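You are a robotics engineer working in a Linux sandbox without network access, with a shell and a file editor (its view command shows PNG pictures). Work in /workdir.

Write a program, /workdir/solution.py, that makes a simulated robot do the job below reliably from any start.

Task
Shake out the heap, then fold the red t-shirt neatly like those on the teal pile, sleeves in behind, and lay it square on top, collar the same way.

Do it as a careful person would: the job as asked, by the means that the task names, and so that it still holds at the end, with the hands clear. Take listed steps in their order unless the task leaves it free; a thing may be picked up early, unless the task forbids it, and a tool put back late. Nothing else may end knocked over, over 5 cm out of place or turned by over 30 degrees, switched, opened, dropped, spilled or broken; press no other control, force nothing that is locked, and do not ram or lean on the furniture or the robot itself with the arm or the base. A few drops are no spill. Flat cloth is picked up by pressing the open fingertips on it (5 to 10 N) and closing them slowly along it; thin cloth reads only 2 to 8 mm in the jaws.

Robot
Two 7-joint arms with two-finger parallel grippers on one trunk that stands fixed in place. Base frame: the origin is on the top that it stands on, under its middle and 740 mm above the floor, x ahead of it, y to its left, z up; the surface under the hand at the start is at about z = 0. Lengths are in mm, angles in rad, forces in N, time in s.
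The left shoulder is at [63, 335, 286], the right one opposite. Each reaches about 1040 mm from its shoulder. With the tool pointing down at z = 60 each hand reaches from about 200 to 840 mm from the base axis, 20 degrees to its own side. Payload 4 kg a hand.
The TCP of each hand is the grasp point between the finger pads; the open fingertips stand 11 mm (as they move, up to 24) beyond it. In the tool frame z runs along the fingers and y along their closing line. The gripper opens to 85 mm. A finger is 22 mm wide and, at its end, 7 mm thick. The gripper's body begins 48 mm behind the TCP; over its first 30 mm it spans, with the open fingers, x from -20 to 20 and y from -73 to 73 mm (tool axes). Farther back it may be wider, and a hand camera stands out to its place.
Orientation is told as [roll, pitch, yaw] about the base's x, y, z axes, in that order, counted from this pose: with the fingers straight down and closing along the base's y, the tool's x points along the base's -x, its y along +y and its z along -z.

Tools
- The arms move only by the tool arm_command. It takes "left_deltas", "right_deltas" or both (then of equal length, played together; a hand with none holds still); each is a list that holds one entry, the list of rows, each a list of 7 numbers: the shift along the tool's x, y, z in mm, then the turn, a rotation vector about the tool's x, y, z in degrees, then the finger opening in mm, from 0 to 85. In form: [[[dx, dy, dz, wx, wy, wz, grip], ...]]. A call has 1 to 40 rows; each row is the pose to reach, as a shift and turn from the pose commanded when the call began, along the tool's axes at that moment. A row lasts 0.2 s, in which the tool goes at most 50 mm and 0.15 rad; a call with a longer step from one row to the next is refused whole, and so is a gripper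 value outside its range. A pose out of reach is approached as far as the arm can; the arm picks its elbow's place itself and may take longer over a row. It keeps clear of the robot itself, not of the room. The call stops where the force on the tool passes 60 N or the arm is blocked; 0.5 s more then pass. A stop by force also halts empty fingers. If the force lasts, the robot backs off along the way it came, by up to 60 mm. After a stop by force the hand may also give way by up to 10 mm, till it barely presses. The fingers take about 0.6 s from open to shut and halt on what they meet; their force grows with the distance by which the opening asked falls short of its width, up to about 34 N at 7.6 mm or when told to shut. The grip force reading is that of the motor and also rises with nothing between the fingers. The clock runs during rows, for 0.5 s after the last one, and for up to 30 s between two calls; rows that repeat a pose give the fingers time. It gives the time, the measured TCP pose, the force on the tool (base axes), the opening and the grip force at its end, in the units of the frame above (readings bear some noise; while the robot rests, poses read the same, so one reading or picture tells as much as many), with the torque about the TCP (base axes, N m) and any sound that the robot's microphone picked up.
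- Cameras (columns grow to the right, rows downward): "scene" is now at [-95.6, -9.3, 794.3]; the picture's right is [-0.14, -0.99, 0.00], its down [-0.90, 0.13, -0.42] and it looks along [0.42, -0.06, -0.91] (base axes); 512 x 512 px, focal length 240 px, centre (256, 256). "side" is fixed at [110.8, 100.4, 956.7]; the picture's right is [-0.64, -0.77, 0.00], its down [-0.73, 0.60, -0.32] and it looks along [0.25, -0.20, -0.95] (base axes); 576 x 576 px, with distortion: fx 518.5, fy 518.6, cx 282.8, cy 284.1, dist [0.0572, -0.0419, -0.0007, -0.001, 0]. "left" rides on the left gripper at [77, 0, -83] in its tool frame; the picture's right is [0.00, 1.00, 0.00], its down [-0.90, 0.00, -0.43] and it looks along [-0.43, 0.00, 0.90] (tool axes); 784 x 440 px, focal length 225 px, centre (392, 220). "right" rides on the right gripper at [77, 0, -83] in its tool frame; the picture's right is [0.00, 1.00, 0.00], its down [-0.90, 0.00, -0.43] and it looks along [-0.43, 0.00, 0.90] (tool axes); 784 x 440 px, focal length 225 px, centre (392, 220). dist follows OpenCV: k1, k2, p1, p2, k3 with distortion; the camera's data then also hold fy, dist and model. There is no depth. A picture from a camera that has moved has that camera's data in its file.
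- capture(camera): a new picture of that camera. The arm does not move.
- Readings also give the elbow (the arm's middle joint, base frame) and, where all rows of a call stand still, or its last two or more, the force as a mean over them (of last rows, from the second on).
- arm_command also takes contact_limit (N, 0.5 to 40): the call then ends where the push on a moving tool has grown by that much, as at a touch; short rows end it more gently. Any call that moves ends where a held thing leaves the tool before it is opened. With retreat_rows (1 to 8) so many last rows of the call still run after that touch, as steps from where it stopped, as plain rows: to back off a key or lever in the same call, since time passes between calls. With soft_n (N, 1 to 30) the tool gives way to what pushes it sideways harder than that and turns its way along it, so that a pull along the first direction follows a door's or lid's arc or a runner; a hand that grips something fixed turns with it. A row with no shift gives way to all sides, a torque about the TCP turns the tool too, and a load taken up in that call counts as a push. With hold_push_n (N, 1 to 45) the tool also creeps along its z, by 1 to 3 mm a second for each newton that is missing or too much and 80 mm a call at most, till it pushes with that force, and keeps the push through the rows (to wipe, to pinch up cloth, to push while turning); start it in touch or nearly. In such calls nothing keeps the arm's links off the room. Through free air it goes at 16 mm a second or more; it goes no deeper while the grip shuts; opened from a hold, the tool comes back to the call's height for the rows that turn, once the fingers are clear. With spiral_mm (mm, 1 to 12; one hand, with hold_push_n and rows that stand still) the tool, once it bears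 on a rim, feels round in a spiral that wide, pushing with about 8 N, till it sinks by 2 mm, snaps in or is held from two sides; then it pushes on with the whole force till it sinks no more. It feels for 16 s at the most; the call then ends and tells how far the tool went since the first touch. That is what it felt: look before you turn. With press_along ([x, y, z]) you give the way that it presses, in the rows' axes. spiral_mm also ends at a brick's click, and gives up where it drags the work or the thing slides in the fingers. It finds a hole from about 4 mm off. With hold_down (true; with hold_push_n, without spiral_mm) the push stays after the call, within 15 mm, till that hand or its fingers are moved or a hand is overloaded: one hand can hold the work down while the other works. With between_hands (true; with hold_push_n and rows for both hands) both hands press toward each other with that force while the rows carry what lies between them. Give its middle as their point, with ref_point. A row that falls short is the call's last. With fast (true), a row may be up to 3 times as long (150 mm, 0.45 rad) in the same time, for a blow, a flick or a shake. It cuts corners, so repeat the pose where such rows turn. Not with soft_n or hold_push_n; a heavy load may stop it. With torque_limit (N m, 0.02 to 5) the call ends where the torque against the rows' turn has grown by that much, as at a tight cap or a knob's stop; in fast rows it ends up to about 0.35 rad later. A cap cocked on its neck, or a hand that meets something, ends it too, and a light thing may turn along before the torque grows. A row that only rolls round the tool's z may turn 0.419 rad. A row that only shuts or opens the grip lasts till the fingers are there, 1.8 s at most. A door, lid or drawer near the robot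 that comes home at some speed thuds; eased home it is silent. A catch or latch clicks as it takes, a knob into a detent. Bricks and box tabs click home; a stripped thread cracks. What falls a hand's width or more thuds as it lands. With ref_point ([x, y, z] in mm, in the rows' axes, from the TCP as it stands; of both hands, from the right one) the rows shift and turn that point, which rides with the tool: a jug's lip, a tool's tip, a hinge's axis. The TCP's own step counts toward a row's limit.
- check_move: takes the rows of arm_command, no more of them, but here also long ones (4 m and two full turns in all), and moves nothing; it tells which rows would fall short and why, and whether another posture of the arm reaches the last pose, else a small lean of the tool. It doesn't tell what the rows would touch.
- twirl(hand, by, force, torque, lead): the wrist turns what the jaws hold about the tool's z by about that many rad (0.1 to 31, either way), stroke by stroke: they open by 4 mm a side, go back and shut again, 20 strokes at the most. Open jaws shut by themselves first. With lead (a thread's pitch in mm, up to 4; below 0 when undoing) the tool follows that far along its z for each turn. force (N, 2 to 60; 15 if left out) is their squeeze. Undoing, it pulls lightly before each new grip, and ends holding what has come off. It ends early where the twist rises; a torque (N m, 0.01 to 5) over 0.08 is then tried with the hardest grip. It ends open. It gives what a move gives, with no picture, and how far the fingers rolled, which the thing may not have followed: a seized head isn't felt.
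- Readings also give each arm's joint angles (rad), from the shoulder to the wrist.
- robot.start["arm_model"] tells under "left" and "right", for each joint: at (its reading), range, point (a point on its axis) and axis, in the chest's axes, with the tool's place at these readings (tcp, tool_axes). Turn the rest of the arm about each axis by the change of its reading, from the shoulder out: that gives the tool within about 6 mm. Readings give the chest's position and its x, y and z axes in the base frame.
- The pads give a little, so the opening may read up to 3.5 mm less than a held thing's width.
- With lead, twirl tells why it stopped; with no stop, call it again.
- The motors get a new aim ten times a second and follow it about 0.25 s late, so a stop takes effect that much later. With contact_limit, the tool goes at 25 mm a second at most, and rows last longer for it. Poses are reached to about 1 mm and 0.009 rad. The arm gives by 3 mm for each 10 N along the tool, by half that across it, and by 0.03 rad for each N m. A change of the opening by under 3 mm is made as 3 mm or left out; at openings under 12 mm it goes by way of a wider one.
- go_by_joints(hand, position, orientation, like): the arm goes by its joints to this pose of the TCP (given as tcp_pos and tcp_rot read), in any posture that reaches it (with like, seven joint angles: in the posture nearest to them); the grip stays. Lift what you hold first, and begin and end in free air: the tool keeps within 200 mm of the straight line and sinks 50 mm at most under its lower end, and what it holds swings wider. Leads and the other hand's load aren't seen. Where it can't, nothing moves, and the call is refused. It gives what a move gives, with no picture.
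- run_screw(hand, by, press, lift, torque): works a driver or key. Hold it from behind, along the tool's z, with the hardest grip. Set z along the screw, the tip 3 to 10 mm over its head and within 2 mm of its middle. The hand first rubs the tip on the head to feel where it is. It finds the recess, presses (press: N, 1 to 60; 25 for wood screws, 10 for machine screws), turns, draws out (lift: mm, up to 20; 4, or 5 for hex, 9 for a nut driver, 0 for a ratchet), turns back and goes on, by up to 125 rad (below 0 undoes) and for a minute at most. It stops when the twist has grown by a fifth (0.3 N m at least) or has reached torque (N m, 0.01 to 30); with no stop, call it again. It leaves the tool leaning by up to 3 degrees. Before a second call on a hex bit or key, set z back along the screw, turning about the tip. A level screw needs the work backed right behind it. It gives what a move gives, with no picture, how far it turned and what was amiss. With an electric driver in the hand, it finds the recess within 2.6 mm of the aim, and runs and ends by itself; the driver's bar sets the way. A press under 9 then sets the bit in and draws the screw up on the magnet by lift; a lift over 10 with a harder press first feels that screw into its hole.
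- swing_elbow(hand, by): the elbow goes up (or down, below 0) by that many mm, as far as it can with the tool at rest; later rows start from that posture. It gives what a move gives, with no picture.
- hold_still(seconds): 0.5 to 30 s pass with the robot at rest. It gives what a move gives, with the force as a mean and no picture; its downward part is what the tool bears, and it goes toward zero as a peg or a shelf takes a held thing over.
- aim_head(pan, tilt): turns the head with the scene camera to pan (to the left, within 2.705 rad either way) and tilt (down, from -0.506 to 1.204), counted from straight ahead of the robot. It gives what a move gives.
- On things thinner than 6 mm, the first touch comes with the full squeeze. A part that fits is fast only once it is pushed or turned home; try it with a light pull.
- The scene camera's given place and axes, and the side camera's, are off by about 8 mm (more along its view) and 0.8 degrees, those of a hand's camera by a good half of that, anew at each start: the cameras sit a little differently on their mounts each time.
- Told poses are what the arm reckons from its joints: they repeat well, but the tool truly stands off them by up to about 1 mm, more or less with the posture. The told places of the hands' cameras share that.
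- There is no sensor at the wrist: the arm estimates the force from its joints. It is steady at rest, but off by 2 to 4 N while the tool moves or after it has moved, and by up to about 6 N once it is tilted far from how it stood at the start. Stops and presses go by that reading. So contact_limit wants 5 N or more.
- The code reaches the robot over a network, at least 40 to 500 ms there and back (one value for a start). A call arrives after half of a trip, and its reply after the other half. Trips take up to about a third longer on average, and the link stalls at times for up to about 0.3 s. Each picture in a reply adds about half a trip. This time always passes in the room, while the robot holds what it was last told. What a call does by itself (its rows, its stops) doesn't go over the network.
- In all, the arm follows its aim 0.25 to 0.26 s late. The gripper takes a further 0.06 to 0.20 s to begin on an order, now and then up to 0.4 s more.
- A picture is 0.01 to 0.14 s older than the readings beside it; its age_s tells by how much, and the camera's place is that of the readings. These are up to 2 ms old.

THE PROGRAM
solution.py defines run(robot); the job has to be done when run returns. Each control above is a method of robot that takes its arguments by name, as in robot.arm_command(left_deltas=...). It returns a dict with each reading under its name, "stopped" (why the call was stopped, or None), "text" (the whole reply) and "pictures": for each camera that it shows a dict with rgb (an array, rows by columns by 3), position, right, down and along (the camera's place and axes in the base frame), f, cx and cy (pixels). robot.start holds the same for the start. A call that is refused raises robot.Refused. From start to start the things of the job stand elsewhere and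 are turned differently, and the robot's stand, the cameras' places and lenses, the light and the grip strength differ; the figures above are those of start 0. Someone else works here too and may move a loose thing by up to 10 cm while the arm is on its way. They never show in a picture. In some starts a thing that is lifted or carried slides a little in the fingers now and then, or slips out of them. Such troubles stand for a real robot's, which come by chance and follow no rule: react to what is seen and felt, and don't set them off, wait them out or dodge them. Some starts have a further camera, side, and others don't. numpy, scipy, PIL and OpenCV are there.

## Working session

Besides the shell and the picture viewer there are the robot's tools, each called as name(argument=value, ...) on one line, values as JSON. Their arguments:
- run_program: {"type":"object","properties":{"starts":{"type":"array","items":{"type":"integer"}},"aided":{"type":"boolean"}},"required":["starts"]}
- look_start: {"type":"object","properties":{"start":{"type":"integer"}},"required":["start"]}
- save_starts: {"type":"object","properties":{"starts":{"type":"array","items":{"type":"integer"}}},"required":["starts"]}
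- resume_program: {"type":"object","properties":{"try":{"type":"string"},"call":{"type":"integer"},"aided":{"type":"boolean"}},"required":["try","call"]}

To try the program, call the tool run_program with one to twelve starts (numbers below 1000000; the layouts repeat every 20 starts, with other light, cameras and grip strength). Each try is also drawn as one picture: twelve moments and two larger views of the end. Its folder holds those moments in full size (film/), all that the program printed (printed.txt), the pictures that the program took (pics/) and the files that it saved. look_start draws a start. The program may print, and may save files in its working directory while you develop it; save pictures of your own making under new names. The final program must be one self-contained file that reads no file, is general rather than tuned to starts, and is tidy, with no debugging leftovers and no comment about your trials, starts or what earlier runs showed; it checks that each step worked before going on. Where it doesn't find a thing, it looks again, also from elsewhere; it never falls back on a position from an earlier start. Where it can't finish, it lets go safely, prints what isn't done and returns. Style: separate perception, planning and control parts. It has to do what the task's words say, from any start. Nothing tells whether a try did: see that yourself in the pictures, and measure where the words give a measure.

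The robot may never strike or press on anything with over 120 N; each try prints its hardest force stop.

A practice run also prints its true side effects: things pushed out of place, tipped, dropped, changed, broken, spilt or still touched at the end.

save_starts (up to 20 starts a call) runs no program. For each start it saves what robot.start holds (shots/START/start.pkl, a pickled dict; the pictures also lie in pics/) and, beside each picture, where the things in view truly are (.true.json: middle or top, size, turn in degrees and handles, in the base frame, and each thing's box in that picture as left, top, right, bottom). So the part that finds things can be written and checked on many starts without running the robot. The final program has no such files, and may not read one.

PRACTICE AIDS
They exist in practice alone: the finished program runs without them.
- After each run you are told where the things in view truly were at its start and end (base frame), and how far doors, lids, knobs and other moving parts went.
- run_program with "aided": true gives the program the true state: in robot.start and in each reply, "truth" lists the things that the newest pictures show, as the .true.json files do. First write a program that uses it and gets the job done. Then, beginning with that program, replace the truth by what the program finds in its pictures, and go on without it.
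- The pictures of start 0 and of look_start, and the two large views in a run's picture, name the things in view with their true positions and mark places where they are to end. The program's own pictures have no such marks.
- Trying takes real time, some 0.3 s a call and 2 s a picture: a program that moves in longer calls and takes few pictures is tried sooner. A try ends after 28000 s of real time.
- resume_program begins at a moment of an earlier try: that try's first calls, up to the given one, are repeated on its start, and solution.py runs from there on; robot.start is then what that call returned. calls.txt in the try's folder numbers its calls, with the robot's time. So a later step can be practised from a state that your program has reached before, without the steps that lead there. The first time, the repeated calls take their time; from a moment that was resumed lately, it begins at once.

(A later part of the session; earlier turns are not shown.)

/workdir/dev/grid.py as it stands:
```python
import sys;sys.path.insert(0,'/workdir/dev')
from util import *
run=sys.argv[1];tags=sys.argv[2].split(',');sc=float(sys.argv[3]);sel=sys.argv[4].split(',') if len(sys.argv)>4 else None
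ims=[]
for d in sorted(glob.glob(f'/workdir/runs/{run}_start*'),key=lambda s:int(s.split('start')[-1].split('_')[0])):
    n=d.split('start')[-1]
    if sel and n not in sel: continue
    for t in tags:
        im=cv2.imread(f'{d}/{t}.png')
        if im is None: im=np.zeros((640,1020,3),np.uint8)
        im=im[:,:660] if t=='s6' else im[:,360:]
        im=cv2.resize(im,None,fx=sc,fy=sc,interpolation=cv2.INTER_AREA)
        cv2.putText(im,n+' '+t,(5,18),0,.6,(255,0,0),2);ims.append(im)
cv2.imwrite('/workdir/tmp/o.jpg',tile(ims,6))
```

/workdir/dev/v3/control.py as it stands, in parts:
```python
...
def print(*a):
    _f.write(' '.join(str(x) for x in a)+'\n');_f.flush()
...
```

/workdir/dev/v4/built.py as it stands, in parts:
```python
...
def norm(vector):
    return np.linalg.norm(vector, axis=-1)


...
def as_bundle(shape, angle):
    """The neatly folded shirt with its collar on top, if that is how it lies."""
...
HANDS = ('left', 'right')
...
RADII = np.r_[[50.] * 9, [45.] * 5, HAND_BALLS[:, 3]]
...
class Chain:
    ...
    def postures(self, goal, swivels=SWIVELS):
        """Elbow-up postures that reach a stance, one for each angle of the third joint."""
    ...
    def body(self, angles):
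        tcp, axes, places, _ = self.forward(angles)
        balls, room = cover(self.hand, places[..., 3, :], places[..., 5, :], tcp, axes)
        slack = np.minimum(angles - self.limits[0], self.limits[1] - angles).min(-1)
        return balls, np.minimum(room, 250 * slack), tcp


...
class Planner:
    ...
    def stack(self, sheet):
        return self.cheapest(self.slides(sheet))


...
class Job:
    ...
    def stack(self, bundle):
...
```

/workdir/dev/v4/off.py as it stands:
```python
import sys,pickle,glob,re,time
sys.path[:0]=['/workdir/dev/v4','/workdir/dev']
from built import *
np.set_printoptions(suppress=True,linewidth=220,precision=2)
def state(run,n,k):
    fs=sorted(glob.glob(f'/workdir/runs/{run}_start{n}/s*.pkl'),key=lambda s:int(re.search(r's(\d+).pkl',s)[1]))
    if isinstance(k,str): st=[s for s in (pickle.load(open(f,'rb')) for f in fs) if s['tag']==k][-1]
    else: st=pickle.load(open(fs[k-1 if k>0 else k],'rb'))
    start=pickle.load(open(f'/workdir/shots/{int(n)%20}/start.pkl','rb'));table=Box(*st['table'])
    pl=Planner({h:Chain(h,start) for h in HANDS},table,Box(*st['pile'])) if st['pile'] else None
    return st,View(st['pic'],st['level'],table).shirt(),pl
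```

```bash
cd /workdir/runs; for d in 02[4-9]_* 03*; do echo $d; grep -hE '^(VARIANT|MISAL|CHECK|TROUBLE|CRASH)' $d/log.txt | cut -c1-260; done; cat ../dev/v4/ends.py ../dev/v3/grid.py; cat ../dev/v4/debug.py
```

```text
024_start0
VARIANT peek=[2,4,6,8,9,10,11,12]
CHECK as_bundle 11111 L 215 w 181 181 181 over 4 em [ 10.5 140.5] sq 0.00 bot [ -6.  -6.  -1.  -7. -12. -12.]
CHECK as_bundle 11111 L 224 w 203 197 197 over 7 em [ 13.5 146.6] sq 0.00 bot [ -41.  -39.    6.   -4.  -53. -180.]
MISALIGN 14 Box(frame=array([338.4, 458. ,   0.3]), size=array([200.8, 223.9])) Box(frame=array([341.7, 458. ,   0.2]), size=array([180.2, 221.3]))
025_start0
VARIANT peek=[8]
CHECK as_bundle 11111 L 215 w 181 181 181 over 4 em [ 10.5 140.5] sq 0.00 bot [ -6.  -6.  -1.  -7. -12. -12.]
CHECK as_bundle 11111 L 224 w 199 192 193 over 6 em [ 14.2 147.4] sq 0.00 bot [ -41.  -41.    6.   -4.  -95. -130.]
MISALIGN 11 Box(frame=array([336.9, 458.4,   0.2]), size=array([198. , 224.1])) Box(frame=array([341.7, 458. ,   0.2]), size=array([180.2, 221.3]))
026_start0
VARIANT peek=[],step=14
CHECK as_bundle 11111 L 215 w 181 181 181 over 4 em [ 10.5 140.5] sq 0.00 bot [ -6.  -6.  -1.  -7. -12. -12.]
CHECK as_bundle 11111 L 225 w 196 190 190 over 7 em [ 13.2 146.1] sq 0.00 bot [ -55.  -55.    3.   -5. -100. -193.]
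MISALIGN 10 Box(frame=array([337.5, 459.5,   0.2]), size=array([195., 225.])) Box(frame=array([341.7, 458. ,   0.2]), size=array([180.2, 221.3]))
027_start0
VARIANT peek=[3,4,5,6],step=25,hang=dict()
CHECK as_bundle 11111 L 215 w 181 181 181 over 4 em [ 10.5 140.5] sq 0.00 bot [ -6.  -6.  -1.  -7. -12. -12.]
CHECK as_bundle 11101 L 232 w 165 159 158 over 9 em [  7.1 151.4] sq 0.00 bot [-110. -110.   -4.   -7.  -98.  -98.]
028_start0
VARIANT peek=[3,4],step=16,via=dict(frames=[(-100,400,-.3,70),(-200,230,-.3,100),(0,190,0,112)])
CHECK as_bundle 11111 L 215 w 181 181 181 over 4 em [ 10.5 140.5] sq 0.00 bot [ -6.  -6.  -1.  -7. -12. -12.]
CHECK as_bundle 01000 L 272 w 203 215 205 over 24 em [ 28.9 146.4] sq 0.00 bot [  -7.    0.   24.  -29.  -55. -110.]
029_start0
VARIANT peek=[],step=16,via=dict(frames=[(-100,400,-.3,70),(-160,250,-.8,100),(0,170,0,120)])
CHECK as_bundle 11111 L 215 w 181 181 181 over 4 em [ 10.5 140.5] sq 0.00 bot [ -6.  -6.  -1.  -7. -12. -12.]
030_start0
VARIANT peek=[2],step=20,via=dict(lam=.24,frames=[(-100,400,-.3,70),(-200,230,-.3,100),(0,190,0,112)])
CHECK as_bundle 11111 L 215 w 181 181 181 over 4 em [ 10.5 140.5] sq 0.00 bot [ -6.  -6.  -1.  -7. -12. -12.]
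CHECK as_bundle 11111 L 227 w 191 188 188 over 4 em [ 12.9 149.8] sq 0.00 bot [ -29.  -29.    2.   -5. -180. -180.]
MISALIGN 10 Box(frame=array([333.9, 459.2,   0.2]), size=array([190.8, 227.2])) Box(frame=array([341.7, 458. ,   0.2]), size=array([180.2, 221.3]))
031_start0
VARIANT peek=[2],step=20,via=dict(lam=.22,op=56.,inset=19,frames=[(-100,400,-.3,70),(-200,230,-.3,100),(0,190,0,112)])
CHECK as_bundle 11111 L 215 w 181 181 181 over 4 em [ 10.5 140.5] sq 0.00 bot [ -6.  -6.  -1.  -7. -12. -12.]
CHECK as_bundle 11111 L 224 w 189 186 186 over 3 em [ 10.1 145.7] sq -0.00 bot [  -9.   -9.   -1.   -4. -121. -121.]
MISALIGN 15 Box(frame=array([332.5, 463.8,   0.2]), size=array([187.7, 223.8])) Box(frame=array([341.7, 458. ,   0.2]), size=array([180.2, 221.3]))
import sys;sys.path.insert(0,'/workdir/dev')
from util import *
import re
run=sys.argv[1];k=int(sys.argv[2]) if len(sys.argv)>2 else 1;sel=sys.argv[3].split(',') if len(sys.argv)>3 else None
ims=[]
for d in sorted(glob.glob(f'/workdir/runs/{run}_start*'),key=lambda s:int(s.split('start')[-1].split('_')[0])):
    n=d.split('start')[-1]
    if sel and n not in sel: continue
    fs=sorted(glob.glob(d+'/s*.pkl'),key=lambda s:int(re.search(r's(\d+).pkl',s)[1]))
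    for f in fs[-k:]:
        st=pickle.load(open(f,'rb'));c=st['centre'];a=st['angle'];u=np.array([np.cos(a),np.sin(a)]);v=np.array([-u[1],u[0]])
        if st['tag'].startswith('stack'): c=st['pile'][0][:2]
        I,J=np.meshgrid(np.arange(-160,160,1.),np.arange(-160,160,1.),indexing='ij');P=c+I[...,None]*u+J[...,None]*v
        im=cv2.remap(st['pic']['rgb'],(project(st['pic'],np.dstack([P,np.full(I.shape,st['level'])]))-.5).astype(np.float32),None,cv2.INTER_CUBIC)[:,:,::-1].copy()
        if st['tag'].startswith('stack'):
            w,l=(st['pile'][1]/2).astype(int);cv2.rectangle(im,(160-w,160-l),(160+w,160+l),(255,255,0),1)
        cv2.putText(im,'%s %s z%d'%(n,st['tag'],st['truth'].get('top_z',0)),(5,18),0,.6,(255,0,0),2);ims.append(im)
cv2.imwrite('/workdir/tmp/o.jpg',tile(ims,6),[cv2.IMWRITE_JPEG_QUALITY,88])
import sys;sys.path.insert(0,'/workdir/dev')
from util import *
run=sys.argv[1];sc=float(sys.argv[2]);n=int(sys.argv[3]);sel=sys.argv[4].split(',') if len(sys.argv)>4 and sys.argv[4]!='-' else None
first=int(sys.argv[5]) if len(sys.argv)>5 else 1
ims=[]
for d in sorted(glob.glob(f'/workdir/runs/{run}_start*'),key=lambda s:int(s.split('start')[-1].split('_')[0])):
    k=d.split('start')[-1]
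    if sel and k not in sel: continue
    for t in range(first,60):
        if not os.path.exists(f'{d}/s{t}.png'): break
        im=cv2.resize(cv2.imread(f'{d}/s{t}.png'),None,fx=sc,fy=sc,interpolation=cv2.INTER_AREA)
        cv2.putText(im,'%s.%d'%(k,t),(5,18),0,.6,(255,0,0),2);ims.append(im)
cv2.imwrite('/workdir/tmp/o.jpg',tile(ims,n),[cv2.IMWRITE_JPEG_QUALITY,85])


exec(open('/workdir/dev/v4/dbg.py').read())
```

```bash
cd /workdir/runs; for d in 023_*; do echo $d; grep -hE '^(GESTURE|CHECK|TROUBLE|MISAL|CRASH)' $d/log.txt | cut -c1-170 | grep -v "^CHECK as_flat 0" ; done | head -220
```

```text
023_start0
GESTURE draw #8 r cost 2 motion 2 grips [[243.0, -126.0]] to [520.  -5.] 90
GESTURE stretch #21 lr cost 3 motion 1 grips [[540.0, 276.0], [498.0, -119.0]] to [445. -80.] -180
GESTURE turn #36 lr cost 12 motion 8 grips [[334.0, 62.0], [323.0, -204.0]] to [436. 114.] 105
GESTURE spread #51 lr cost 8 motion 7 grips [[553.0, 246.0], [302.0, 196.0]] to [420. -15.] -90
CHECK as_flat 11111 L 413 w 323 303 303 over 42 em [ -0.7 145.8] sq -0.01 bot [-2. -1. -1. -1. -0. -1.]
GESTURE first side #66 lr cost 16 motion 12 grips [[517.0, 179.0], [527.0, -168.0]] to [476. -86.] -165
CHECK as_half 1111 L 422 w 311 247 247 over 85 em None sq 0.00 bot [  -2.   -1.   -0.   -0.   -1. -244.]
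GESTURE second side #79 rl cost 0 motion 0 grips [[602.0, -205.0], [306.0, -194.0]] to [469. -46.] -167
CHECK as_strip 1111 L 424 w 189 185 179 over 5 em None sq 0.00 bot [-350. -350.    1.   -0. -177. -177.]
GESTURE cross fold #92 rl cost 12 motion 12 grips [[650.0, -49.0], [613.0, 93.0]] to [354. -46.] 14
CHECK as_bundle 11111 L 215 w 181 181 181 over 4 em [ 10.5 140.5] sq 0.00 bot [ -6.  -6.  -1.  -7. -12. -12.]
GESTURE stack #109 rl cost 20 motion 16 grips [[278.0, 19.0], [395.0, 50.0]] to [342. 458.] 13
TROUBLE the shirt did not stay neat and square
023_start1
GESTURE draw #11 r cost 2 motion 2 grips [[409.0, 180.0]] to [520.  -5.] 90
GESTURE stretch #25 lr cost 3 motion 1 grips [[518.0, 257.0], [464.0, -187.0]] to [445. -80.] -180
GESTURE spread #40 lr cost 8 motion 7 grips [[520.0, 110.0], [338.0, -70.0]] to [420.  15.] 90
CHECK as_flat 11111 L 429 w 340 320 320 over 50 em [ -8.6 153.6] sq 0.01 bot [ 3.  2.  4. -3. -6. -7.]
GESTURE first side #55 rl cost 13 motion 9 grips [[519.0, -188.0], [522.0, 177.0]] to [396.  -6.] 15
CHECK as_half 1111 L 429 w 298 257 259 over 76 em None sq 0.00 bot [ 1. -2. -0. -1.  4.  0.]
GESTURE second side #68 rl cost 0 motion 0 grips [[347.0, -163.0], [604.0, -25.0]] to [386.  36.] 15
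CHECK as_strip 1111 L 438 w 189 192 191 over 4 em None sq 0.00 bot [-80. -80.   1.   3.  -8.  -8.]
GESTURE cross fold #81 lr cost 10 motion 10 grips [[182.0, 85.0], [221.0, -52.0]] to [493.  95.] -165
CHECK as_bundle 11111 L 238 w 195 199 199 over 2 em [-14.3 161.1] sq 0.00 bot [-26.  -8.  -1.  -5. -12. -12.]
GESTURE stack #98 rl cost 23 motion 17 grips [[591.0, 28.0], [453.0, -12.0]] to [ 298. -349.] 161
CHECK as_bundle 11111 L 227 w 188 186 186 over 3 em [ -8.4 154.2] sq 0.00 bot [-52. -52.   1.  -1. -73. -73.]
MISALIGN 21 Box(frame=array([ 290.1, -346.1,    2.9]), size=array([187.2, 227.2])) Box(frame=array([ 297.6, -348.9,    2.8]), size=array([174.7, 214.4]))
TROUBLE the hands cannot reach the shirt
023_start10
GESTURE draw #8 r cost 2 motion 2 grips [[237.0, -137.0]] to [520.  -5.] 90
GESTURE stretch #21 lr cost 3 motion 1 grips [[511.0, 265.0], [602.0, -173.0]] to [445. -80.] -180
GESTURE spread #36 lr cost 8 motion 7 grips [[544.0, 119.0], [345.0, -42.0]] to [420.  -5.] 90
CHECK as_flat 11111 L 429 w 327 312 313 over 41 em [  4.5 154.7] sq 0.01 bot [ 2.  2.  1. -1. -4. -5.]
GESTURE first side #51 rl cost 16 motion 11 grips [[515.0, -202.0], [530.0, 158.0]] to [448. -27.] 120
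CHECK as_half 1111 L 441 w 305 251 249 over 88 em None sq 0.00 bot [-5. -5. -3.  4.  3. -3.]
GESTURE second side #64 rl cost 2 motion 2 grips [[612.0, -39.0], [393.0, 174.0]] to [396. -52.] 120
CHECK as_strip 1111 L 443 w 180 178 170 over 4 em None sq 0.00 bot [-179. -179.   -0.   -0. -382. -382.]
GESTURE cross fold #77 rl cost 9 motion 9 grips [[403.0, -258.0], [526.0, -195.0]] to [314.  34.] -60
CHECK as_bundle 11111 L 217 w 176 177 177 over 3 em [ -2.3 152.9] sq 0.00 bot [-12. -12.  -3.   1.  -3.  -3.]
GESTURE stack #94 lr cost 9 motion 7 grips [[358.0, 123.0], [421.0, 18.0]] to [350. 335.] -20
CHECK as_bundle 11111 L 217 w 180 167 168 over 4 em [  4.8 153.9] sq 0.00 bot [-150. -150.   -2.   -1. -113. -113.]
MISALIGN 7 Box(frame=array([351.3, 333.9,  -0.3]), size=array([177.4, 216.6])) Box(frame=array([350.3, 335.5,  -0.4]), size=array([174.4, 214.6]))
023_start11
GESTURE draw #8 r cost 3 motion 3 grips [[156.0, 133.0]] to [ 241. -365.] 105
GESTURE stretch #25 lr cost 6 motion 3 grips [[178.0, -126.0], [376.0, -515.0]] to [387.  12.] -150
GESTURE spread #40 lr cost 11 motion 6 grips [[338.0, 212.0], [272.0, -35.0]] to [356.  34.] 105
CHECK as_flat 11111 L 421 w 324 319 315 over 16 em [ -3.6 151.5] sq 0.03 bot [  8.   9.   8. -14. -15. -12.]
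GESTURE first side #55 rl cost 32 motion 16 grips [[300.0, -175.0], [231.0, 160.0]] to [360.  66.] 0
CHECK as_half 1111 L 435 w 318 266 266 over 75 em None sq 0.00 bot [ 0. -4. -2.  2.  3.  3.]
GESTURE second side #69 lr cost 2 motion 2 grips [[262.0, 211.0], [558.0, 142.0]] to [355.  24.] 0
CHECK as_strip 1111 L 433 w 180 181 178 over 6 em None sq 0.00 bot [-272. -272.   -3.    6.  -28.  -28.]
GESTURE cross fold #82 lr cost 4 motion 4 grips [[166.0, 55.0], [176.0, -81.0]] to [470. -12.] 180
TROUBLE the fingers hold no cloth
CHECK as_strip 1111 L 403 w 173 172 170 over 7 em None sq 0.00 bot [-259. -259.    0.    6.  -50.  -50.]
GESTURE cross fold #95 lr cost 4 motion 4 grips [[169.0, 52.0], [192.0, -73.0]] to [451.  -2.] -179
CHECK as_bundle 11111 L 229 w 176 176 176 over 2 em [  1.8 142.1] sq 0.00 bot [ -7.  -7.  -1.  -4. -10. -10.]
GESTURE stack #111 rl cost 144 motion 108 grips [[547.0, -75.0], [412.0, -81.0]] to [ 443. -303.] -123
TROUBLE the shirt did not stay neat and square
023_start13
GESTURE draw #8 r cost 2 motion 2 grips [[511.0, -83.0]] to [520.  -5.] 90
GESTURE stretch #22 lr cost 3 motion 1 grips [[544.0, 259.0], [516.0, -171.0]] to [445. -80.] -180
GESTURE spread #37 lr cost 8 motion 6 grips [[530.0, 90.0], [337.0, -79.0]] to [420.  15.] 90
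CHECK as_flat 11111 L 417 w 325 311 313 over 41 em [ -2.3 148.5] sq 0.01 bot [ 1.  1. -0. -3. -3. -4.]
GESTURE first side #52 rl cost 12 motion 8 grips [[521.0, -180.0], [512.0, 168.0]] to [396.  -6.] 15
CHECK as_half 1111 L 418 w 292 238 245 over 77 em None sq 0.00 bot [-249.   -2.   -1.    6.    7.    1.]
GESTURE second side #65 rl cost 0 motion 0 grips [[341.0, -161.0], [596.0, -24.0]] to [386.  33.] 15
CHECK as_strip 1111 L 430 w 200 191 187 over 10 em None sq 0.00 bot [-326. -218.   -3.    5. -372. -374.]
GESTURE cross fold #78 lr cost 5 motion 5 grips [[186.0, 87.0], [234.0, -65.0]] to [488.  86.] -166
CHECK as_bundle 11111 L 212 w 194 200 200 over 5 em [-19.6 157.4] sq 0.00 bot [ -4.  -1.   1.  -2. -15. -15.]
GESTURE stack #95 rl cost 30 motion 22 grips [[560.0, 18.0], [448.0, -20.0]] to [ 290. -423.] 171
CHECK as_bundle 11110 L 203 w 207 189 193 over 10 em [ -7.9 151.7] sq 0.00 bot [ -86.  -49.    2.    2.  -67. -157.]
TROUBLE the shirt did not stay neat and square
023_start17
GESTURE draw #8 r cost 3 motion 3 grips [[133.0, 38.0]] to [ 500. -125.] 90
GESTURE stretch #21 lr cost 3 motion 1 grips [[519.0, 122.0], [468.0, -256.0]] to [445. -60.] -180
GESTURE corners #36 lr cost 19 motion 17 grips [[580.0, 134.0], [350.0, -99.0]] to [420. -15.] -90
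GESTURE turn #55 rl cost 13 motion 11 grips [[356.0, -84.0], [605.0, -12.0]] to [420. -15.] -90
CHECK as_flat 11111 L 428 w 374 311 305 over 83 em [ -4.3 158. ] sq -0.01 bot [-0. -0. -2. -0.  2.  2.]
GESTURE spread #70 lr cost 8 motion 7 grips [[315.0, -159.0], [569.0, -132.0]] to [420.  15.] 90
CHECK as_flat 11111 L 431 w 333 320 318 over 40 em [ -2.2 152.5] sq -0.01 bot [1. 1. 1. 2. 3. 3.]
GESTURE first side #86 rl cost 22 motion 17 grips [[526.0, -193.0], [523.0, 178.0]] to [480. 126.] -180
CHECK as_half 1111 L 442 w 311 261 262 over 84 em None sq 0.00 bot [-0. -1.  1. -1.  5.  3.]
GESTURE second side #100 lr cost 0 motion 0 grips [[584.0, 273.0], [284.0, 200.0]] to [485.  81.] 179
CHECK as_strip 1111 L 444 w 184 184 180 over 5 em None sq 0.00 bot [-191. -191.    3.    4. -381. -381.]
GESTURE cross fold #113 rl cost 10 motion 10 grips [[671.0, -28.0], [677.0, 116.0]] to [368.  51.] -1
CHECK as_bundle 11111 L 220 w 198 196 196 over 2 em [ -2.4 161.5] sq 0.00 bot [-18. -18.  -2.  -4. -57. -59.]
GESTURE stack #129 rl cost 17 motion 17 grips [[330.0, 140.0], [456.0, 136.0]] to [355. 419.] -26
CHECK as_bundle 11111 L 223 w 195 189 189 over 3 em [  5.6 163.7] sq 0.00 bot [ -84.  -84.   -0.   -3. -158. -158.]
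MISALIGN 16 Box(frame=array([358.6, 425.5,  -0.4]), size=array([193.4, 222.9])) Box(frame=array([355. , 418.6,  -0.5]), size=array([180.7, 222.9]))
023_start2
GESTURE draw #8 r cost 3 motion 3 grips [[355.0, 94.0]] to [ 261. -405.] 105
GESTURE stretch #22 lr cost 7 motion 3 grips [[172.0, -165.0], [339.0, -496.0]] to [387.  12.] -150
GESTURE turn #37 lr cost 33 motion 8 grips [[191.0, 132.0], [333.0, -98.0]] to [372.  33.] 120
GESTURE spread #52 lr cost 13 motion 5 grips [[381.0, 181.0], [175.0, 29.0]] to [336.  34.] 105
GESTURE turn #67 lr cost 25 motion 8 grips [[423.0, 236.0], [161.0, 170.0]] to [372.  33.] 120
GESTURE spread #82 lr cost 13 motion 6 grips [[431.0, 216.0], [204.0, 98.0]] to [356.  34.] 105
CHECK as_flat 11111 L 415 w 316 309 312 over 36 em [  2.2 143.7] sq 0.02 bot [ 3.  3.  1. -2. -3. -2.]
GESTURE first side #97 rl cost 36 motion 18 grips [[311.0, -172.0], [232.0, 170.0]] to [360.  66.] 0
CHECK as_half 1111 L 430 w 304 256 258 over 77 em None sq -0.00 bot [-1. -3. -2. -0.  1. -0.]
GESTURE second side #111 lr cost 2 motion 2 grips [[261.0, 208.0], [548.0, 138.0]] to [351.  24.] 0
CHECK as_strip 1111 L 427 w 184 185 178 over 5 em None sq 0.00 bot [-148. -148.    0.    5. -113. -113.]
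GESTURE cross fold #124 lr cost 4 motion 4 grips [[170.0, 63.0], [174.0, -75.0]] to [464.  -7.] 179
TROUBLE the fingers hold no cloth
CHECK as_strip 1111 L 414 w 182 183 183 over 4 em None sq 0.00 bot [-132. -132.   -2.    2.  -43.  -43.]
GESTURE cross fold #137 lr cost 3 motion 3 grips [[167.0, 59.0], [181.0, -77.0]] to [453.  -7.] -180
CHECK as_bundle 11111 L 234 w 183 186 186 over 4 em [  5.8 142.8] sq 0.00 bot [-6. -6. -2. -3. -9. -9.]
GESTURE stack #153 rl cost 66 motion 32 grips [[547.0, -86.0], [407.0, -88.0]] to [ 467. -314.] -116
CHECK as_bundle 11111 L 234 w 186 179 178 over 4 em [ 11.1 145.3] sq 0.00 bot [  -1.   -1.    4.   -3. -103. -103.]
MISALIGN 23 Box(frame=array([ 467.3, -322.2,   -1.9]), size=array([184.1, 233.7])) Box(frame=array([ 466.9, -314.2,   -2. ]), size=array([193.6, 215.8]))
TROUBLE the hands cannot reach the shirt
023_start3
GESTURE draw #8 l cost 10 motion 10 grips [[129.0, 26.0]] to [481. 165.] -105
GESTURE stretch #22 lr cost 3 motion 1 grips [[516.0, 295.0], [412.0, -96.0]] to [445. -80.] -180
GESTURE hem #37 lr cost 14 motion 9 grips [[302.0, 28.0], [320.0, -237.0]] to [448. -87.] 60
CHECK as_flat 11111 L 432 w 376 314 313 over 40 em [ -8.7 161.1] sq 0.01 bot [ 1.  1.  2. -2. -2. -6.]
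GESTURE first side #52 lr cost 24 motion 18 grips [[609.0, -7.0], [425.0, -322.0]] to [ 480. -126.] -180
CHECK as_half 1111 L 434 w 304 246 242 over 87 em None sq 0.00 bot [-235.    1.   -1.    0.    2. -131.]
GESTURE second side #65 rl cost 0 motion 0 grips [[561.0, -270.0], [271.0, -182.0]] to [472. -79.] 179
CHECK as_strip 1111 L 430 w 183 182 184 over 8 em None sq 0.00 bot [-380. -380.   -1.    3.  -50.  -50.]
GESTURE cross fold #78 rl cost 7 motion 7 grips [[654.0, -127.0], [658.0, 15.0]] to [359. -56.] 0
CHECK as_bundle 11111 L 233 w 178 186 186 over 3 em [  6.6 151. ] sq 0.00 bot [-5. -5. -0. -1. -6. -6.]
GESTURE stack #95 rl cost 16 motion 10 grips [[268.0, 16.0], [407.0, 27.0]] to [334. 429.] 21
TROUBLE the shirt did not stay neat and square
023_start4
GESTURE draw #8 r cost 2 motion 2 grips [[241.0, -126.0]] to [520.  -5.] 90
GESTURE stretch #21 lr cost 3 motion 1 grips [[531.0, 285.0], [451.0, -122.0]] to [445.  80.] -180
GESTURE corners #36 lr cost 16 motion 13 grips [[619.0, 266.0], [331.0, 222.0]] to [420. -15.] -90
GESTURE turn #51 lr cost 27 motion 10 grips [[252.0, 208.0], [217.0, -46.0]] to [427.  28.] 150
GESTURE corners #66 rl cost 19 motion 8 grips [[683.0, 40.0], [444.0, 230.0]] to [426.  16.] -165
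CHECK as_flat 11011 L 436 w 426 320 315 over 89 em [  0.5 161.2] sq -0.00 bot [-30. -16.  -0.  -1.  -1.  -1.]
GESTURE spread #81 lr cost 8 motion 7 grips [[498.0, 223.0], [277.0, 95.0]] to [420. -15.] -90
CHECK as_flat 11111 L 428 w 309 319 317 over 15 em [ -0.4 151.9] sq 0.02 bot [ 1.  1.  1. -5. -5. -7.]
GESTURE first side #96 lr cost 18 motion 13 grips [[525.0, 191.0], [521.0, -164.0]] to [480.  34.] -180
CHECK as_half 1111 L 434 w 314 253 254 over 87 em None sq 0.00 bot [-3. -4. -4.  2.  3.  1.]
GESTURE second side #109 lr cost 0 motion 0 grips [[571.0, -121.0], [276.0, -35.0]] to [481.  73.] 179
CHECK as_strip 1111 L 432 w 186 188 186 over 7 em None sq 0.00 bot [-388. -388.   -2.    5.  -99.  -99.]
GESTURE cross fold #122 rl cost 14 motion 14 grips [[665.0, 24.0], [665.0, 170.0]] to [368. 100.] -1
CHECK as_bundle 11111 L 223 w 194 192 192 over 2 em [ 12.7 154.4] sq 0.00 bot [-74. -74.  -5.  -3.  -8.  -8.]
GESTURE stack #138 rl cost 17 motion 16 grips [[312.0, 184.0], [441.0, 186.0]] to [343. 446.] 9
CHECK as_bundle 11111 L 224 w 202 189 189 over 6 em [ 15.6 152.9] sq -0.00 bot [-106. -100.   -0.   -1.  -98. -166.]
MISALIGN 18 Box(frame=array([347.3, 453. ,   0.2]), size=array([196.1, 224.4])) Box(frame=array([343.2, 446.2,   0.1]), size=array([177.3, 218. ]))
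023_start7
GESTURE draw #8 r cost 2 motion 2 grips [[239.0, -128.0]] to [520.  -5.] 90
GESTURE stretch #21 lr cost 3 motion 1 grips [[555.0, 305.0], [600.0, -126.0]] to [445. -80.] -180
GESTURE spread #36 lr cost 8 motion 6 grips [[496.0, 121.0], [318.0, -63.0]] to [420.  15.] 90
CHECK as_flat 11111 L 430 w 315 312 312 over 25 em [ -2.9 158.1] sq -0.00 bot [ -1.  -1.  -1.  -6. -10.  -7.]
GESTURE first side #51 rl cost 23 motion 18 grips [[523.0, -177.0], [525.0, 186.0]] to [480. 126.] -180
CHECK as_half 1111 L 434 w 307 253 244 over 87 em None sq 0.00 bot [-68.  -7.  -2.   7.   8.   7.]
GESTURE second side #65 lr cost 0 motion 0 grips [[577.0, 272.0], [292.0, 183.0]] to [485.  78.] 180
CHECK as_strip 1111 L 432 w 178 178 176 over 7 em None sq 0.00 bot [-207. -207.    2.    6.  -18.  -18.]
GESTURE cross fold #78 rl cost 13 motion 13 grips [[662.0, -22.0], [670.0, 115.0]] to [369.  53.] -1
CHECK as_bundle 11111 L 228 w 182 190 190 over 3 em [ -6.2 155.7] sq 0.00 bot [-17. -17.  -5.  -2. -10. -10.]
GESTURE stack #94 rl cost 6 motion 5 grips [[304.0, 134.0], [438.0, 140.0]] to [345. 374.] 28
CHECK as_bundle 11111 L 228 w 184 188 187 over 3 em [  1.9 155.3] sq 0.00 bot [-42. -42.  -3.   2. -50. -50.]
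MISALIGN 12 Box(frame=array([347.4, 372.5,   0.5]), size=array([186.3, 228.2])) Box(frame=array([345.1, 374.1,   0.5]), size=array([176.1, 217.7]))
023_start8
GESTURE draw #8 r cost 2 motion 2 grips [[355.0, 88.0]] to [ 261. -385.] 105
GESTURE stretch #22 lr cost 8 motion 2 grips [[174.0, -118.0], [294.0, -455.0]] to [386. -24.] -165
GESTURE draw #37 r cost 2 motion 2 grips [[418.0, -87.0]] to [ 261. -385.] 105
GESTURE draw #54 r cost 2 motion 2 grips [[294.0, -372.0]] to [ 259. -375.] -75
GESTURE stretch #68 lr cost 15 motion 5 grips [[157.0, -200.0], [336.0, -623.0]] to [367.  -8.] -150
GESTURE spread #83 lr cost 12 motion 6 grips [[340.0, -109.0], [595.0, -134.0]] to [336.  14.] 105
GESTURE hem #98 lr cost 18 motion 11 grips [[424.0, 176.0], [191.0, 145.0]] to [324. -14.] -75
CHECK as_flat 11111 L 422 w 385 313 303 over 54 em [ -4.9 163.2] sq 0.00 bot [ 2.  3.  2. -4. -3.  0.]
GESTURE first side #114 rl cost 14 motion 9 grips [[452.0, -129.0], [359.0, 221.0]] to [380. -46.] 0
CHECK as_half 1111 L 437 w 294 241 239 over 86 em None sq 0.00 bot [-252.   -0.    1.   -1.   -2. -324.]
GESTURE second side #128 rl cost 1 motion 1 grips [[289.0, -178.0], [576.0, -91.0]] to [374.  10.] 1
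CHECK as_strip 1111 L 427 w 177 171 170 over 4 em None sq 0.00 bot [-335. -335.    3.   -1. -327. -327.]
GESTURE cross fold #142 lr cost 3 motion 3 grips [[199.0, 99.0], [204.0, -38.0]] to [495.  25.] 179
CHECK as_bundle 11111 L 224 w 170 171 171 over 2 em [-13.3 152.5] sq 0.00 bot [-21. -21.  -1.  -4.  -9.  -9.]
GESTURE stack #159 rl cost 158 motion 125 grips [[567.0, -52.0], [437.0, -52.0]] to [ 456. -312.] -115
TROUBLE the arms found no clear way
CHECK as_bundle 11111 L 224 w 171 171 171 over 2 em [-13.5 152.2] sq 0.00 bot [-25. -25.  -1.  -5. -10. -10.]
GESTURE stack #184 rl cost 156 motion 122 grips [[567.0, -53.0], [437.0, -52.0]] to [ 456. -312.] -115
TROUBLE the arms found no clear way
CHECK as_bundle 11111 L 224 w 171 170 171 over 2 em [-13.6 152.1] sq 0.00 bot [-23. -23.  -0.  -4. -10. -10.]
GESTURE stack #209 rl cost 156 motion 123 grips [[567.0, -53.0], [437.0, -52.0]] to [ 456. -312.] -115
TROUBLE the arms found no clear way
CHECK as_bundle 11111 L 224 w 171 171 171 over 2 em [-13.1 152.1] sq 0.00 bot [-20. -20.  -1.  -5. -10. -10.]
TROUBLE the shirt did not stay neat and square
023_start9
GESTURE draw #8 r cost 2 motion 2 grips [[152.0, 67.0]] to [ 259. -395.] -75
GESTURE stretch #22 lr cost 8 motion 5 grips [[291.0, -326.0], [352.0, -640.0]] to [380.  -5.] 90
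GESTURE draw #40 r cost 3 motion 3 grips [[540.0, -157.0]] to [ 261. -405.] 105
GESTURE stretch #57 lr cost 15 motion 3 grips [[161.0, -145.0], [265.0, -450.0]] to [ 406. -104.] -165
GESTURE corners #72 rl cost 28 motion 13 grips [[586.0, -233.0], [532.0, 92.0]] to [372. -27.] 120
GESTURE spread #87 rl cost 12 motion 4 grips [[606.0, -76.0], [374.0, 40.0]] to [389. -71.] -135
GESTURE turn #102 lr cost 21 motion 10 grips [[180.0, -111.0], [368.0, -295.0]] to [372. -27.] 120
CHECK as_flat 11111 L 434 w 348 313 315 over 79 em [ -0.7 156. ] sq -0.06 bot [-5.  0.  0.  1.  3.  4.]
GESTURE spread #117 lr cost 11 motion 7 grips [[416.0, 152.0], [195.0, 23.0]] to [364. -94.] -75
TROUBLE stopped in row 17 (right hand): the held thing left the tool; the commanded pose is now the measured one
GESTURE draw #134 r cost 2 motion 2 grips [[581.0, -242.0]] to [ 259. -395.] -75
TROUBLE the shirt does not lie flat
```

```bash
cd /workdir/runs; grep -A22 'GESTURE stack #159' 023_start8/log.txt | cut -c1-330; grep -h REFUSED 0[12]*/log.txt | cut -c1-200 | sort | uniq -c | sort -rn | head; grep -h '^      !' 023*/log.txt | sed 's/[0-9.-]\+/N/g' | sort | uniq -c | sort -rn | head -20
```

```text
GESTURE stack #159 rl cost 158 motion 125 grips [[567.0, -52.0], [437.0, -52.0]] to [ 456. -312.] -115
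  #160 go_/go_by_joints cpu 0.4 real 5 clk 476.4  l [437, -53, 144] F[1, 0, 0] w84.8 r [397, -316, 284] F[2, -2, 0] w85.3
   REFUSED go_by_joints it found no way there; nothing moved
   REFUSED go_by_joints it found no way there; nothing moved
  #163 go_/go_by_joints cpu 0.0 real 2 clk 478.3  l [438, -52, 144] F[1, 0, 0] w84.8 r [470, -470, 234] F[1, 0, 1] w85.3
   REFUSED go_by_joints it found no way there; nothing moved
  #165 go_/go_by_joints cpu 0.0 real 4 clk 481.9  l [470, 470, 234] F[-1, -1, 0] w84.8 r [470, -470, 234] F[1, 0, 1] w85.3
  #166 go_/go_by_joints cpu 0.0 real 5 clk 485.4  l [437, -53, 144] F[0, 0, 1] w84.8 r [470, -470, 234] F[1, 0, 1] w85.3
   REFUSED go_by_joints it found no way there; nothing moved
  #168 go_/go_by_joints cpu 0.0 real 4 clk 489.0  l [470, 470, 234] F[0, -1, 1] w84.8 r [470, -470, 234] F[1, 0, 1] w85.3
  #169 go_/go_by_joints cpu 0.0 real 5 clk 492.3  l [470, 470, 234] F[0, -1, 0] w84.8 r [575, -53, 143] F[-1, -1, 1] w85.3
   REFUSED go_by_joints it found no way there; nothing moved
  #171 go_/go_by_joints cpu 0.0 real 4 clk 495.6  l [470, 469, 234] F[0, -1, 0] w84.8 r [469, -470, 234] F[1, 0, -1] w85.3
  #172 go_/go_by_joints cpu 0.0 real 4 clk 499.0  l [470, 469, 234] F[0, -1, 0] w84.8 r [575, -53, 142] F[1, 0, 0] w85.3
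   REFUSED go_by_joints it found no way there; nothing moved
TROUBLE the arms found no clear way
  #174 arm/<lambda> cpu 0.0 real 1 clk 499.8  l [470, 469, 234] F[0, -1, 1] w84.8 r [575, -53, 142] F[1, 0, 0] w85.3
  #175 arm/<lambda> cpu 0.0 real 2 clk 501.4  l [470, 469, 234] F[0, -1, 1] w40.3 r [575, -53, 142] F[1, 0, 0] w40.3
  #176 arm/<lambda> cpu 0.0 real 1 clk 502.1  l [470, 469, 234] F[0, -1, 1] w40.3 r [575, -53, 173] F[0, 1, 0] w40.3
  #177 go_/go_by_joints cpu 0.1 real 4 clk 505.4  l [474, 56, 304] F[0, -2, 0] w40.3 r [575, -53, 173] F[1, 1, 1] w40.3
  #178 go_/go_by_joints cpu 0.0 real 4 clk 508.7  l [474, 56, 303] F[0, -2, 0] w40.3 r [469, -470, 234] F[2, 1, 1] w40.3
  #179 arm/photograph cpu 0.0 real 2 clk 510.1  l [474, 56, 303] F[0, -2, 0] w85.3 r [470, -470, 234] F[2, 1, 1] w40.3
  #180 capture cpu 0.0
     28    REFUSED go_by_joints it found no way there; nothing moved
      6 REFUSED it found no way there; nothing moved
      1       ! the left wrist leant on something, up to N N
      1       ! stopped in row N (right hand): the held thing left the tool; the commanded pose is now the measured one
```

```bash
cd /workdir/dev/v4; cat > t8.py <<'E'
from off import *
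st,shape,pl=state('023',8,'cross fold')
b=as_bundle(shape,st['angle']);p=pl.stack(b)
print(np.hstack(list(p.motion.paths.values())));print(p.motion.postures,p.motion.cost,list(p.motion.paths))
B={h:pl.chains[h].body(p.motion.postures[h])[0] for h in HANDS}
G=norm(B['left'][:,None]-B['right'])-RADII[:,None]-RADII
print(G.min(),np.unravel_index(G.argmin(),G.shape));print(G[5:,5:].round())
print(B['left'].round());print(B['right'].round())
E
python3 t8.py
```

```text
[[ 567.04  -52.27  120.     -0.02   -0.36    0.03  437.5   -52.26  120.     -0.02    0.      0.  ]
 [ 567.04  -52.27    0.     -0.02   -0.36    0.03  437.5   -52.26    0.     -0.02    0.      0.  ]
 [ 567.04  -52.27   42.     -0.02   -0.27    0.18  437.5   -52.26   42.     -0.02    0.07    0.03]
 [ 524.73  -91.53   70.     -0.3    -0.24    0.18  400.21  -55.8    70.     -0.3     0.1     0.02]
 [ 479.62 -113.48   70.     -0.58   -0.2     0.35  369.78  -44.81   70.     -0.58    0.05    0.08]
 [ 432.26 -127.89   70.     -0.87   -0.18    0.32  346.44  -30.86   70.     -0.87    0.08    0.06]
 [ 374.88 -176.61   70.     -0.87   -0.17    0.33  289.06  -79.58   70.     -0.87    0.08    0.06]
 [ 317.51 -225.34   70.     -0.87   -0.24    0.31  231.68 -128.31   70.     -0.87   -0.02    0.03]
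 [ 260.13 -274.07   70.     -0.87   -0.31    0.32  174.3  -177.04   70.     -0.87   -0.1    -0.08]
 [ 275.49 -271.6    72.25   -0.62   -0.43    0.14  179.11 -203.74   72.25   -0.62   -0.     -0.14]
 [ 290.86 -269.13   74.5    -0.37   -0.43    0.06  183.93 -230.43   74.5    -0.37   -0.02   -0.13]
 [ 306.23 -266.66   76.75   -0.12   -0.45    0.07  188.74 -257.13   76.75   -0.12   -0.03   -0.22]
 [ 321.6  -264.19   79.      0.13   -0.3     0.02  193.55 -283.83   79.      0.13   -0.07   -0.12]
 [ 320.02 -246.92   81.06    0.38   -0.29   -0.1   210.78 -291.22   81.06    0.38   -0.11   -0.04]
 [ 318.44 -229.66   83.12    0.63   -0.2    -0.1   228.01 -298.62   83.12    0.63   -0.05    0.07]
 [ 316.86 -212.39   85.19    0.88   -0.21   -0.12  245.25 -306.01   85.19    0.88   -0.07    0.06]
 [ 315.28 -195.12   87.25    1.13   -0.31   -0.19  262.48 -313.41   87.25    1.13   -0.06   -0.05]
 [ 365.04 -218.55  112.      1.13   -0.3    -0.25  312.24 -336.84  112.      1.13   -0.02   -0.14]
 [ 419.33 -244.11  127.      1.13   -0.5    -0.16  366.52 -362.4   127.      1.13    0.24   -0.47]
 [ 473.61 -269.67  102.      1.13   -0.54   -0.02  420.81 -387.95  102.      1.13    0.45   -0.58]
 [ 514.33 -288.83   70.      1.13   -0.54   -0.    461.52 -407.12   70.      1.13    0.47   -0.57]
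 [ 536.94 -299.48   56.      1.13   -0.54    0.01  484.14 -417.77   56.      1.13    0.48   -0.56]
 [ 540.56 -301.18   95.8     1.13   -0.54    0.01  487.75 -419.47   95.8     1.13    0.39   -0.6 ]
 [ 540.56 -301.18  155.8     1.13   -0.54    0.01  487.75 -419.47  155.8     1.13    0.39   -0.6 ]]
{'left': array([ 0.62,  0.71, -0.3 ,  1.41,  0.22,  1.06, -0.94]), 'right': array([ 0.4 ,  1.07,  0.  ,  0.67, -0.17,  1.72, -0.42])} 124.67271455758382 ['right', 'left']
25.97612762451172 (np.int64(13), np.int64(9))
[[422. 405. 398. 401. 412. 426. 447. 474. 506. 491. 482. 483. 518. 517. 480. 568. 533.]
 [403. 379. 364. 360. 370. 383. 404. 431. 465. 456. 453. 460. 509. 500. 465. 550. 507.]
 [393. 361. 339. 327. 335. 347. 368. 395. 429. 427. 432. 446. 509. 491. 459. 540. 487.]
 [392. 354. 323. 303. 309. 320. 340. 367. 402. 407. 419. 441. 518. 491. 462. 537. 476.]
 [348. 306. 272. 249. 253. 263. 284. 313. 350. 354. 366. 388. 467. 437. 411. 486. 423.]
 [302. 255. 217. 191. 192. 202. 224. 256. 296. 298. 309. 331. 413. 380. 357. 430. 367.]
 [262. 210. 167. 137. 133. 141. 165. 200. 244. 243. 253. 276. 361. 323. 306. 377. 313.]
 [229. 172. 123.  88.  76.  82. 108. 149. 197. 193. 201. 224. 312. 269. 259. 327. 263.]
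 [205. 145.  91.  51.  26.  27.  57. 104. 158. 149. 154. 177. 268. 219. 218. 281. 216.]
 [198. 144. 100.  74.  50.  46.  69. 110. 160. 137. 128. 138. 215. 173. 172. 240. 188.]
 [202. 157. 125. 113.  92.  85. 100. 132. 176. 140. 115. 110. 166. 133. 132. 207. 170.]
 [221. 186. 166. 164. 145. 136. 145. 170. 206. 161. 123. 100. 125. 107. 107. 186. 169.]
 [304. 286. 282. 292. 276. 267. 269. 283. 307. 252. 199. 152. 102. 128. 128. 201. 224.]
 [236. 211. 201. 209. 194. 188. 197. 219. 253. 202. 156. 120. 111. 104. 119. 190. 192.]
 [280. 253. 239. 240. 221. 210. 212. 227. 254. 203. 157. 121. 110. 118. 105. 190. 193.]
 [307. 270. 244. 233. 201. 176. 165. 170. 191. 136.  84.  44.  59.  41.  42. 118. 117.]
 [250. 202. 165. 144. 110.  85.  82. 102. 138.  95.  65.  58. 128.  87.  86. 157. 119.]]
[[ 62. 332.  86.]
 [ 62. 332. 186.]
 [ 62. 332. 286.]
 [ 99. 306. 339.]
 [136. 280. 393.]
 [174. 254. 446.]
 [211. 228. 500.]
 [248. 202. 553.]
 [285. 177. 606.]
 [316. 131. 576.]
 [346.  85. 545.]
 [377.  39. 515.]
 [407.  -6. 484.]
 [438. -52. 454.]
 [437. -52. 394.]
 [437. -52. 334.]
 [437. -52. 274.]
 [437. -52. 154.]
 [437. -87. 219.]
 [438. -17. 219.]
 [514. -54. 234.]
 [492. -53. 319.]]
[[  62. -332.   86.]
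 [  62. -332.  186.]
 [  62. -332.  286.]
 [ 119. -308.  319.]
 [ 175. -285.  353.]
 [ 232. -261.  386.]
 [ 289. -237.  420.]
 [ 346. -213.  453.]
 [ 402. -190.  487.]
 [ 459. -164.  476.]
 [ 515. -139.  465.]
 [ 572. -113.  454.]
 [ 628.  -88.  443.]
 [ 684.  -62.  432.]
 [ 663.  -60.  376.]
 [ 642.  -58.  320.]
 [ 621.  -57.  264.]
 [ 579.  -53.  152.]
 [ 601.  -90.  212.]
 [ 603.  -20.  213.]
 [ 679.  -57.  200.]
 [ 688.  -59.  287.]]
```

```bash
cd /workdir/runs; for d in 023_* 02[6-9]* 03*; do echo -n "$d "; grep -A12 'GESTURE stack' $d/log.txt | grep -E 'GESTURE|pinch' | sed -n '1p;5p' | sed -E 's/.*(GESTURE stack #[0-9]+ ..).*/\1/; s/.*clk [0-9.]+//' | tr '\n' ' '; echo; done; grep -A14 'GESTURE stack' 031_start0/log.txt | cut -c1-200; cat ../dev/v4/t_cross.py; cd ../dev/v4; python3 t_cross.py 023
```

```text
023_start0 GESTURE stack #109 rl   l [394, 50, 36] F[-1, 0, 2] w3.3 r [276, 18, 35] F[0, -1, -1] w4.8 
023_start1 GESTURE stack #98 rl   l [450, -12, 37] F[-1, 1, 0] w3.9 r [593, 28, 37] F[0, -2, 3] w5.7 
023_start10 GESTURE stack #94 lr   l [357, 125, 35] F[-2, -2, 0] w4.8 r [420, 18, 36] F[-2, 1, 0] w4.4 
023_start11 GESTURE stack #111 rl   l [410, -81, 35] F[0, 1, 1] w3.7 r [549, -74, 32] F[-2, -2, 1] w4.8 
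023_start13 GESTURE stack #95 rl   l [445, -21, 37] F[0, -2, 1] w4.5 r [562, 19, 34] F[-2, 0, 1] w4.8 
023_start17 GESTURE stack #129 rl   l [456, 136, 36] F[3, 0, 0] w3.6 r [328, 140, 35] F[2, -2, 3] w5.6 
023_start2 GESTURE stack #153 rl   l [407, -88, 35] F[-1, 0, 0] w3.2 r [548, -86, 31] F[0, 2, 1] w4.3 
023_start3 GESTURE stack #95 rl   l [406, 26, 34] F[1, 0, 0] w6.4 r [268, 15, 32] F[0, 1, 1] w5.2 
023_start4 GESTURE stack #138 rl   l [441, 186, 35] F[-1, 0, 1] w3.6 r [311, 185, 36] F[-1, 0, 1] w5.2 
023_start7 GESTURE stack #94 rl   l [438, 140, 36] F[0, 0, 1] w4.4 r [305, 134, 37] F[1, 0, 2] w4.4 
023_start8 GESTURE stack #159 rl 
023_start9 
026_start0 GESTURE stack #1 rl 
027_start0 GESTURE stack #1 rl 
028_start0 GESTURE stack #1 rl 
029_start0 GESTURE stack #1 rl 
030_start0 GESTURE stack #1 rl 
031_start0 GESTURE stack #1 rl 
GESTURE stack #1 rl cost 19 motion 19 grips [[280.0, 10.0], [397.0, 41.0]] to [342. 458.] 13
  #2 go_/go_by_joints cpu 0.2 real 10 clk 325.3  l [288, 434, 283] F[-2, -1, 0] w84.9 r [275, 15, 143] F[1, 1, -1] w85.2
  #3 go_/go_by_joints cpu 0.0 real 6 clk 329.3  l [395, 46, 144] F[-3, 0, 1] w84.9 r [275, 15, 143] F[1, 1, -1] w85.2
  #4 arm/f cpu 0.0 real 7 clk 330.7  l [395, 46, 40] F[0, -1, 2] w56.1 r [275, 15, 39] F[0, 1, 0] w56.4
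  #5 arm/pinch cpu 0.0 real 10 clk 331.7  l [395, 46, 37] F[-2, -1, 2] w56.1 r [276, 14, 33] F[0, 1, -1] w56.4
  #6 arm/pinch cpu 0.0 real 40 clk 334.6  l [396, 44, 32] F[-2, -1, 6] w5.1 r [278, 12, 30] F[1, 0, 8] w9.9
  #7 arm/pinch cpu 0.0 real 19 clk 335.8  l [395, 44, 36] F[-3, -1, 3] w5.1 r [278, 12, 33] F[2, 2, 2] w9.6
  #8 arm/f cpu 0.0 real 20 clk 337.9  l [462, 85, 75] F[-4, 0, 1] w5.1 r [341, 65, 73] F[3, 0, -2] w9.6
  #9 capture cpu 0.0
   PEEK 2 {"own_corners": [[321.0, -17.0, 9.0], [311.0, 47.0, 35.0], [354.0, -3.0, 26.0], [339.0, -25.0, 11.0]], "neck": [287.0, 22.0, 2.0], "corners": [[483.0, 93.0, 48.0], [286.0, 85.0, 65.0], [296.
  #10 arm/f cpu 0.0 real 107 clk 346.6  l [422, 463, 132] F[-4, -1, 2] w5.1 r [301, 420, 128] F[-1, -2, -2] w8.4
  #11 arm/f cpu 0.0 real 35 clk 348.9  l [402, 545, 80] F[-4, -2, 2] w5.1 r [284, 496, 77] F[-2, -3, 0] w8.1
  #12 capture cpu 0.0
   PEEK 13 {"own_corners": [[276.0, 416.0, 52.0], [259.0, 492.0, 46.0], [308.0, 435.0, 67.0], [296.0, 411.0, 54.0]], "neck": [237.0, 450.0, 51.0], "corners": [[420.0, 557.0, 52.0], [229.0, 506.0, 85.0
  #13 arm/perform cpu 0.0 real 14 clk 350.5  l [402, 549, 120] F[-1, 0, 1] w51.9 r [281, 500, 110] F[-1, -2, -4] w52.5
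from off import *
run=sys.argv[1]
for d in sorted(glob.glob(f'/workdir/runs/{run}_start*')):
    n=d.split('start')[-1]
    fs=sorted(glob.glob(d+'/s*.pkl'),key=lambda s:int(re.search(r's(\d+).pkl',s)[1]));tags=[pickle.load(open(f,'rb'))['tag'] for f in fs]
    if 'cross fold' not in tags: continue
    k=tags.index('cross fold')
    a,sa,pl=state(run,n,k);b,sb,_=state(run,n,k+1)
    S=oblong(sa,a['angle'] if a['tag']=='second side' else a['angle']+PI);B=oblong(sb,b['angle'])
    f=lambda t:local(S.frame,np.array(t['own_corners'][:2]+[t['neck']])[:,:2]).round().astype(int).tolist()
    print(n,'strip L %.0f'%S.length,f(a['truth']),'->',f(b['truth']),'tip',local(S.frame,B.frame[:2]).round(),'L %.0f'%B.length,'w %.0f'%B.width(40,-20),'em',local(B.frame,sb.emblem).round())
0 strip L 424 [[41, 421], [-47, 429], [1, 16]] -> [[39, 409], [-41, 417], [1, 443]] tip [ -1. 447.] L 215 w 181 em [ 11. 140.]
1 strip L 438 [[49, 432], [-49, 428], [-1, 12]] -> [[45, 420], [-57, 413], [-8, 459]] tip [ -2. 476.] L 238 w 198 em [-14. 161.]
10 strip L 443 [[17, 441], [-64, 423], [-8, 18]] -> [[24, 424], [-27, 410], [-6, 443]] tip [ -5. 459.] L 217 w 177 em [ -2. 153.]
11 strip L 403 [[35, 412], [-51, 399], [0, 3]] -> [[41, 397], [-44, 388], [4, 461]] tip [  5. 464.] L 229 w 176 em [  2. 142.]
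13 strip L 430 [[41, 438], [-50, 413], [10, 17]] -> [[40, 426], [-52, 400], [11, 433]] tip [  9. 440.] L 212 w 197 em [-20. 157.]
17 strip L 444 [[37, 444], [-40, 438], [-5, 23]] -> [[32, 430], [-43, 424], [4, 428]] tip [  2. 443.] L 220 w 198 em [ -2. 162.]
2 strip L 414 [[41, 418], [-30, 413], [0, 10]] -> [[45, 404], [-27, 401], [11, 464]] tip [  5. 473.] L 234 w 185 em [  6. 143.]
3 strip L 430 [[47, 427], [-23, 403], [-1, -2]] -> [[50, 409], [-19, 394], [13, 465]] tip [ 11. 481.] L 233 w 184 em [  7. 151.]
4 strip L 432 [[41, 440], [-43, 421], [-6, 19]] -> [[51, 420], [-35, 403], [-2, 447]] tip [  3. 452.] L 223 w 193 em [ 13. 154.]
7 strip L 432 [[28, 434], [-44, 412], [-8, 10]] -> [[29, 417], [-46, 395], [-5, 452]] tip [ -2. 460.] L 228 w 188 em [ -6. 156.]
8 strip L 427 [[21, 416], [-60, 423], [0, 6]] -> [[24, 406], [-35, 412], [-6, 455]] tip [ -1. 464.] L 224 w 171 em [-13. 152.]
```

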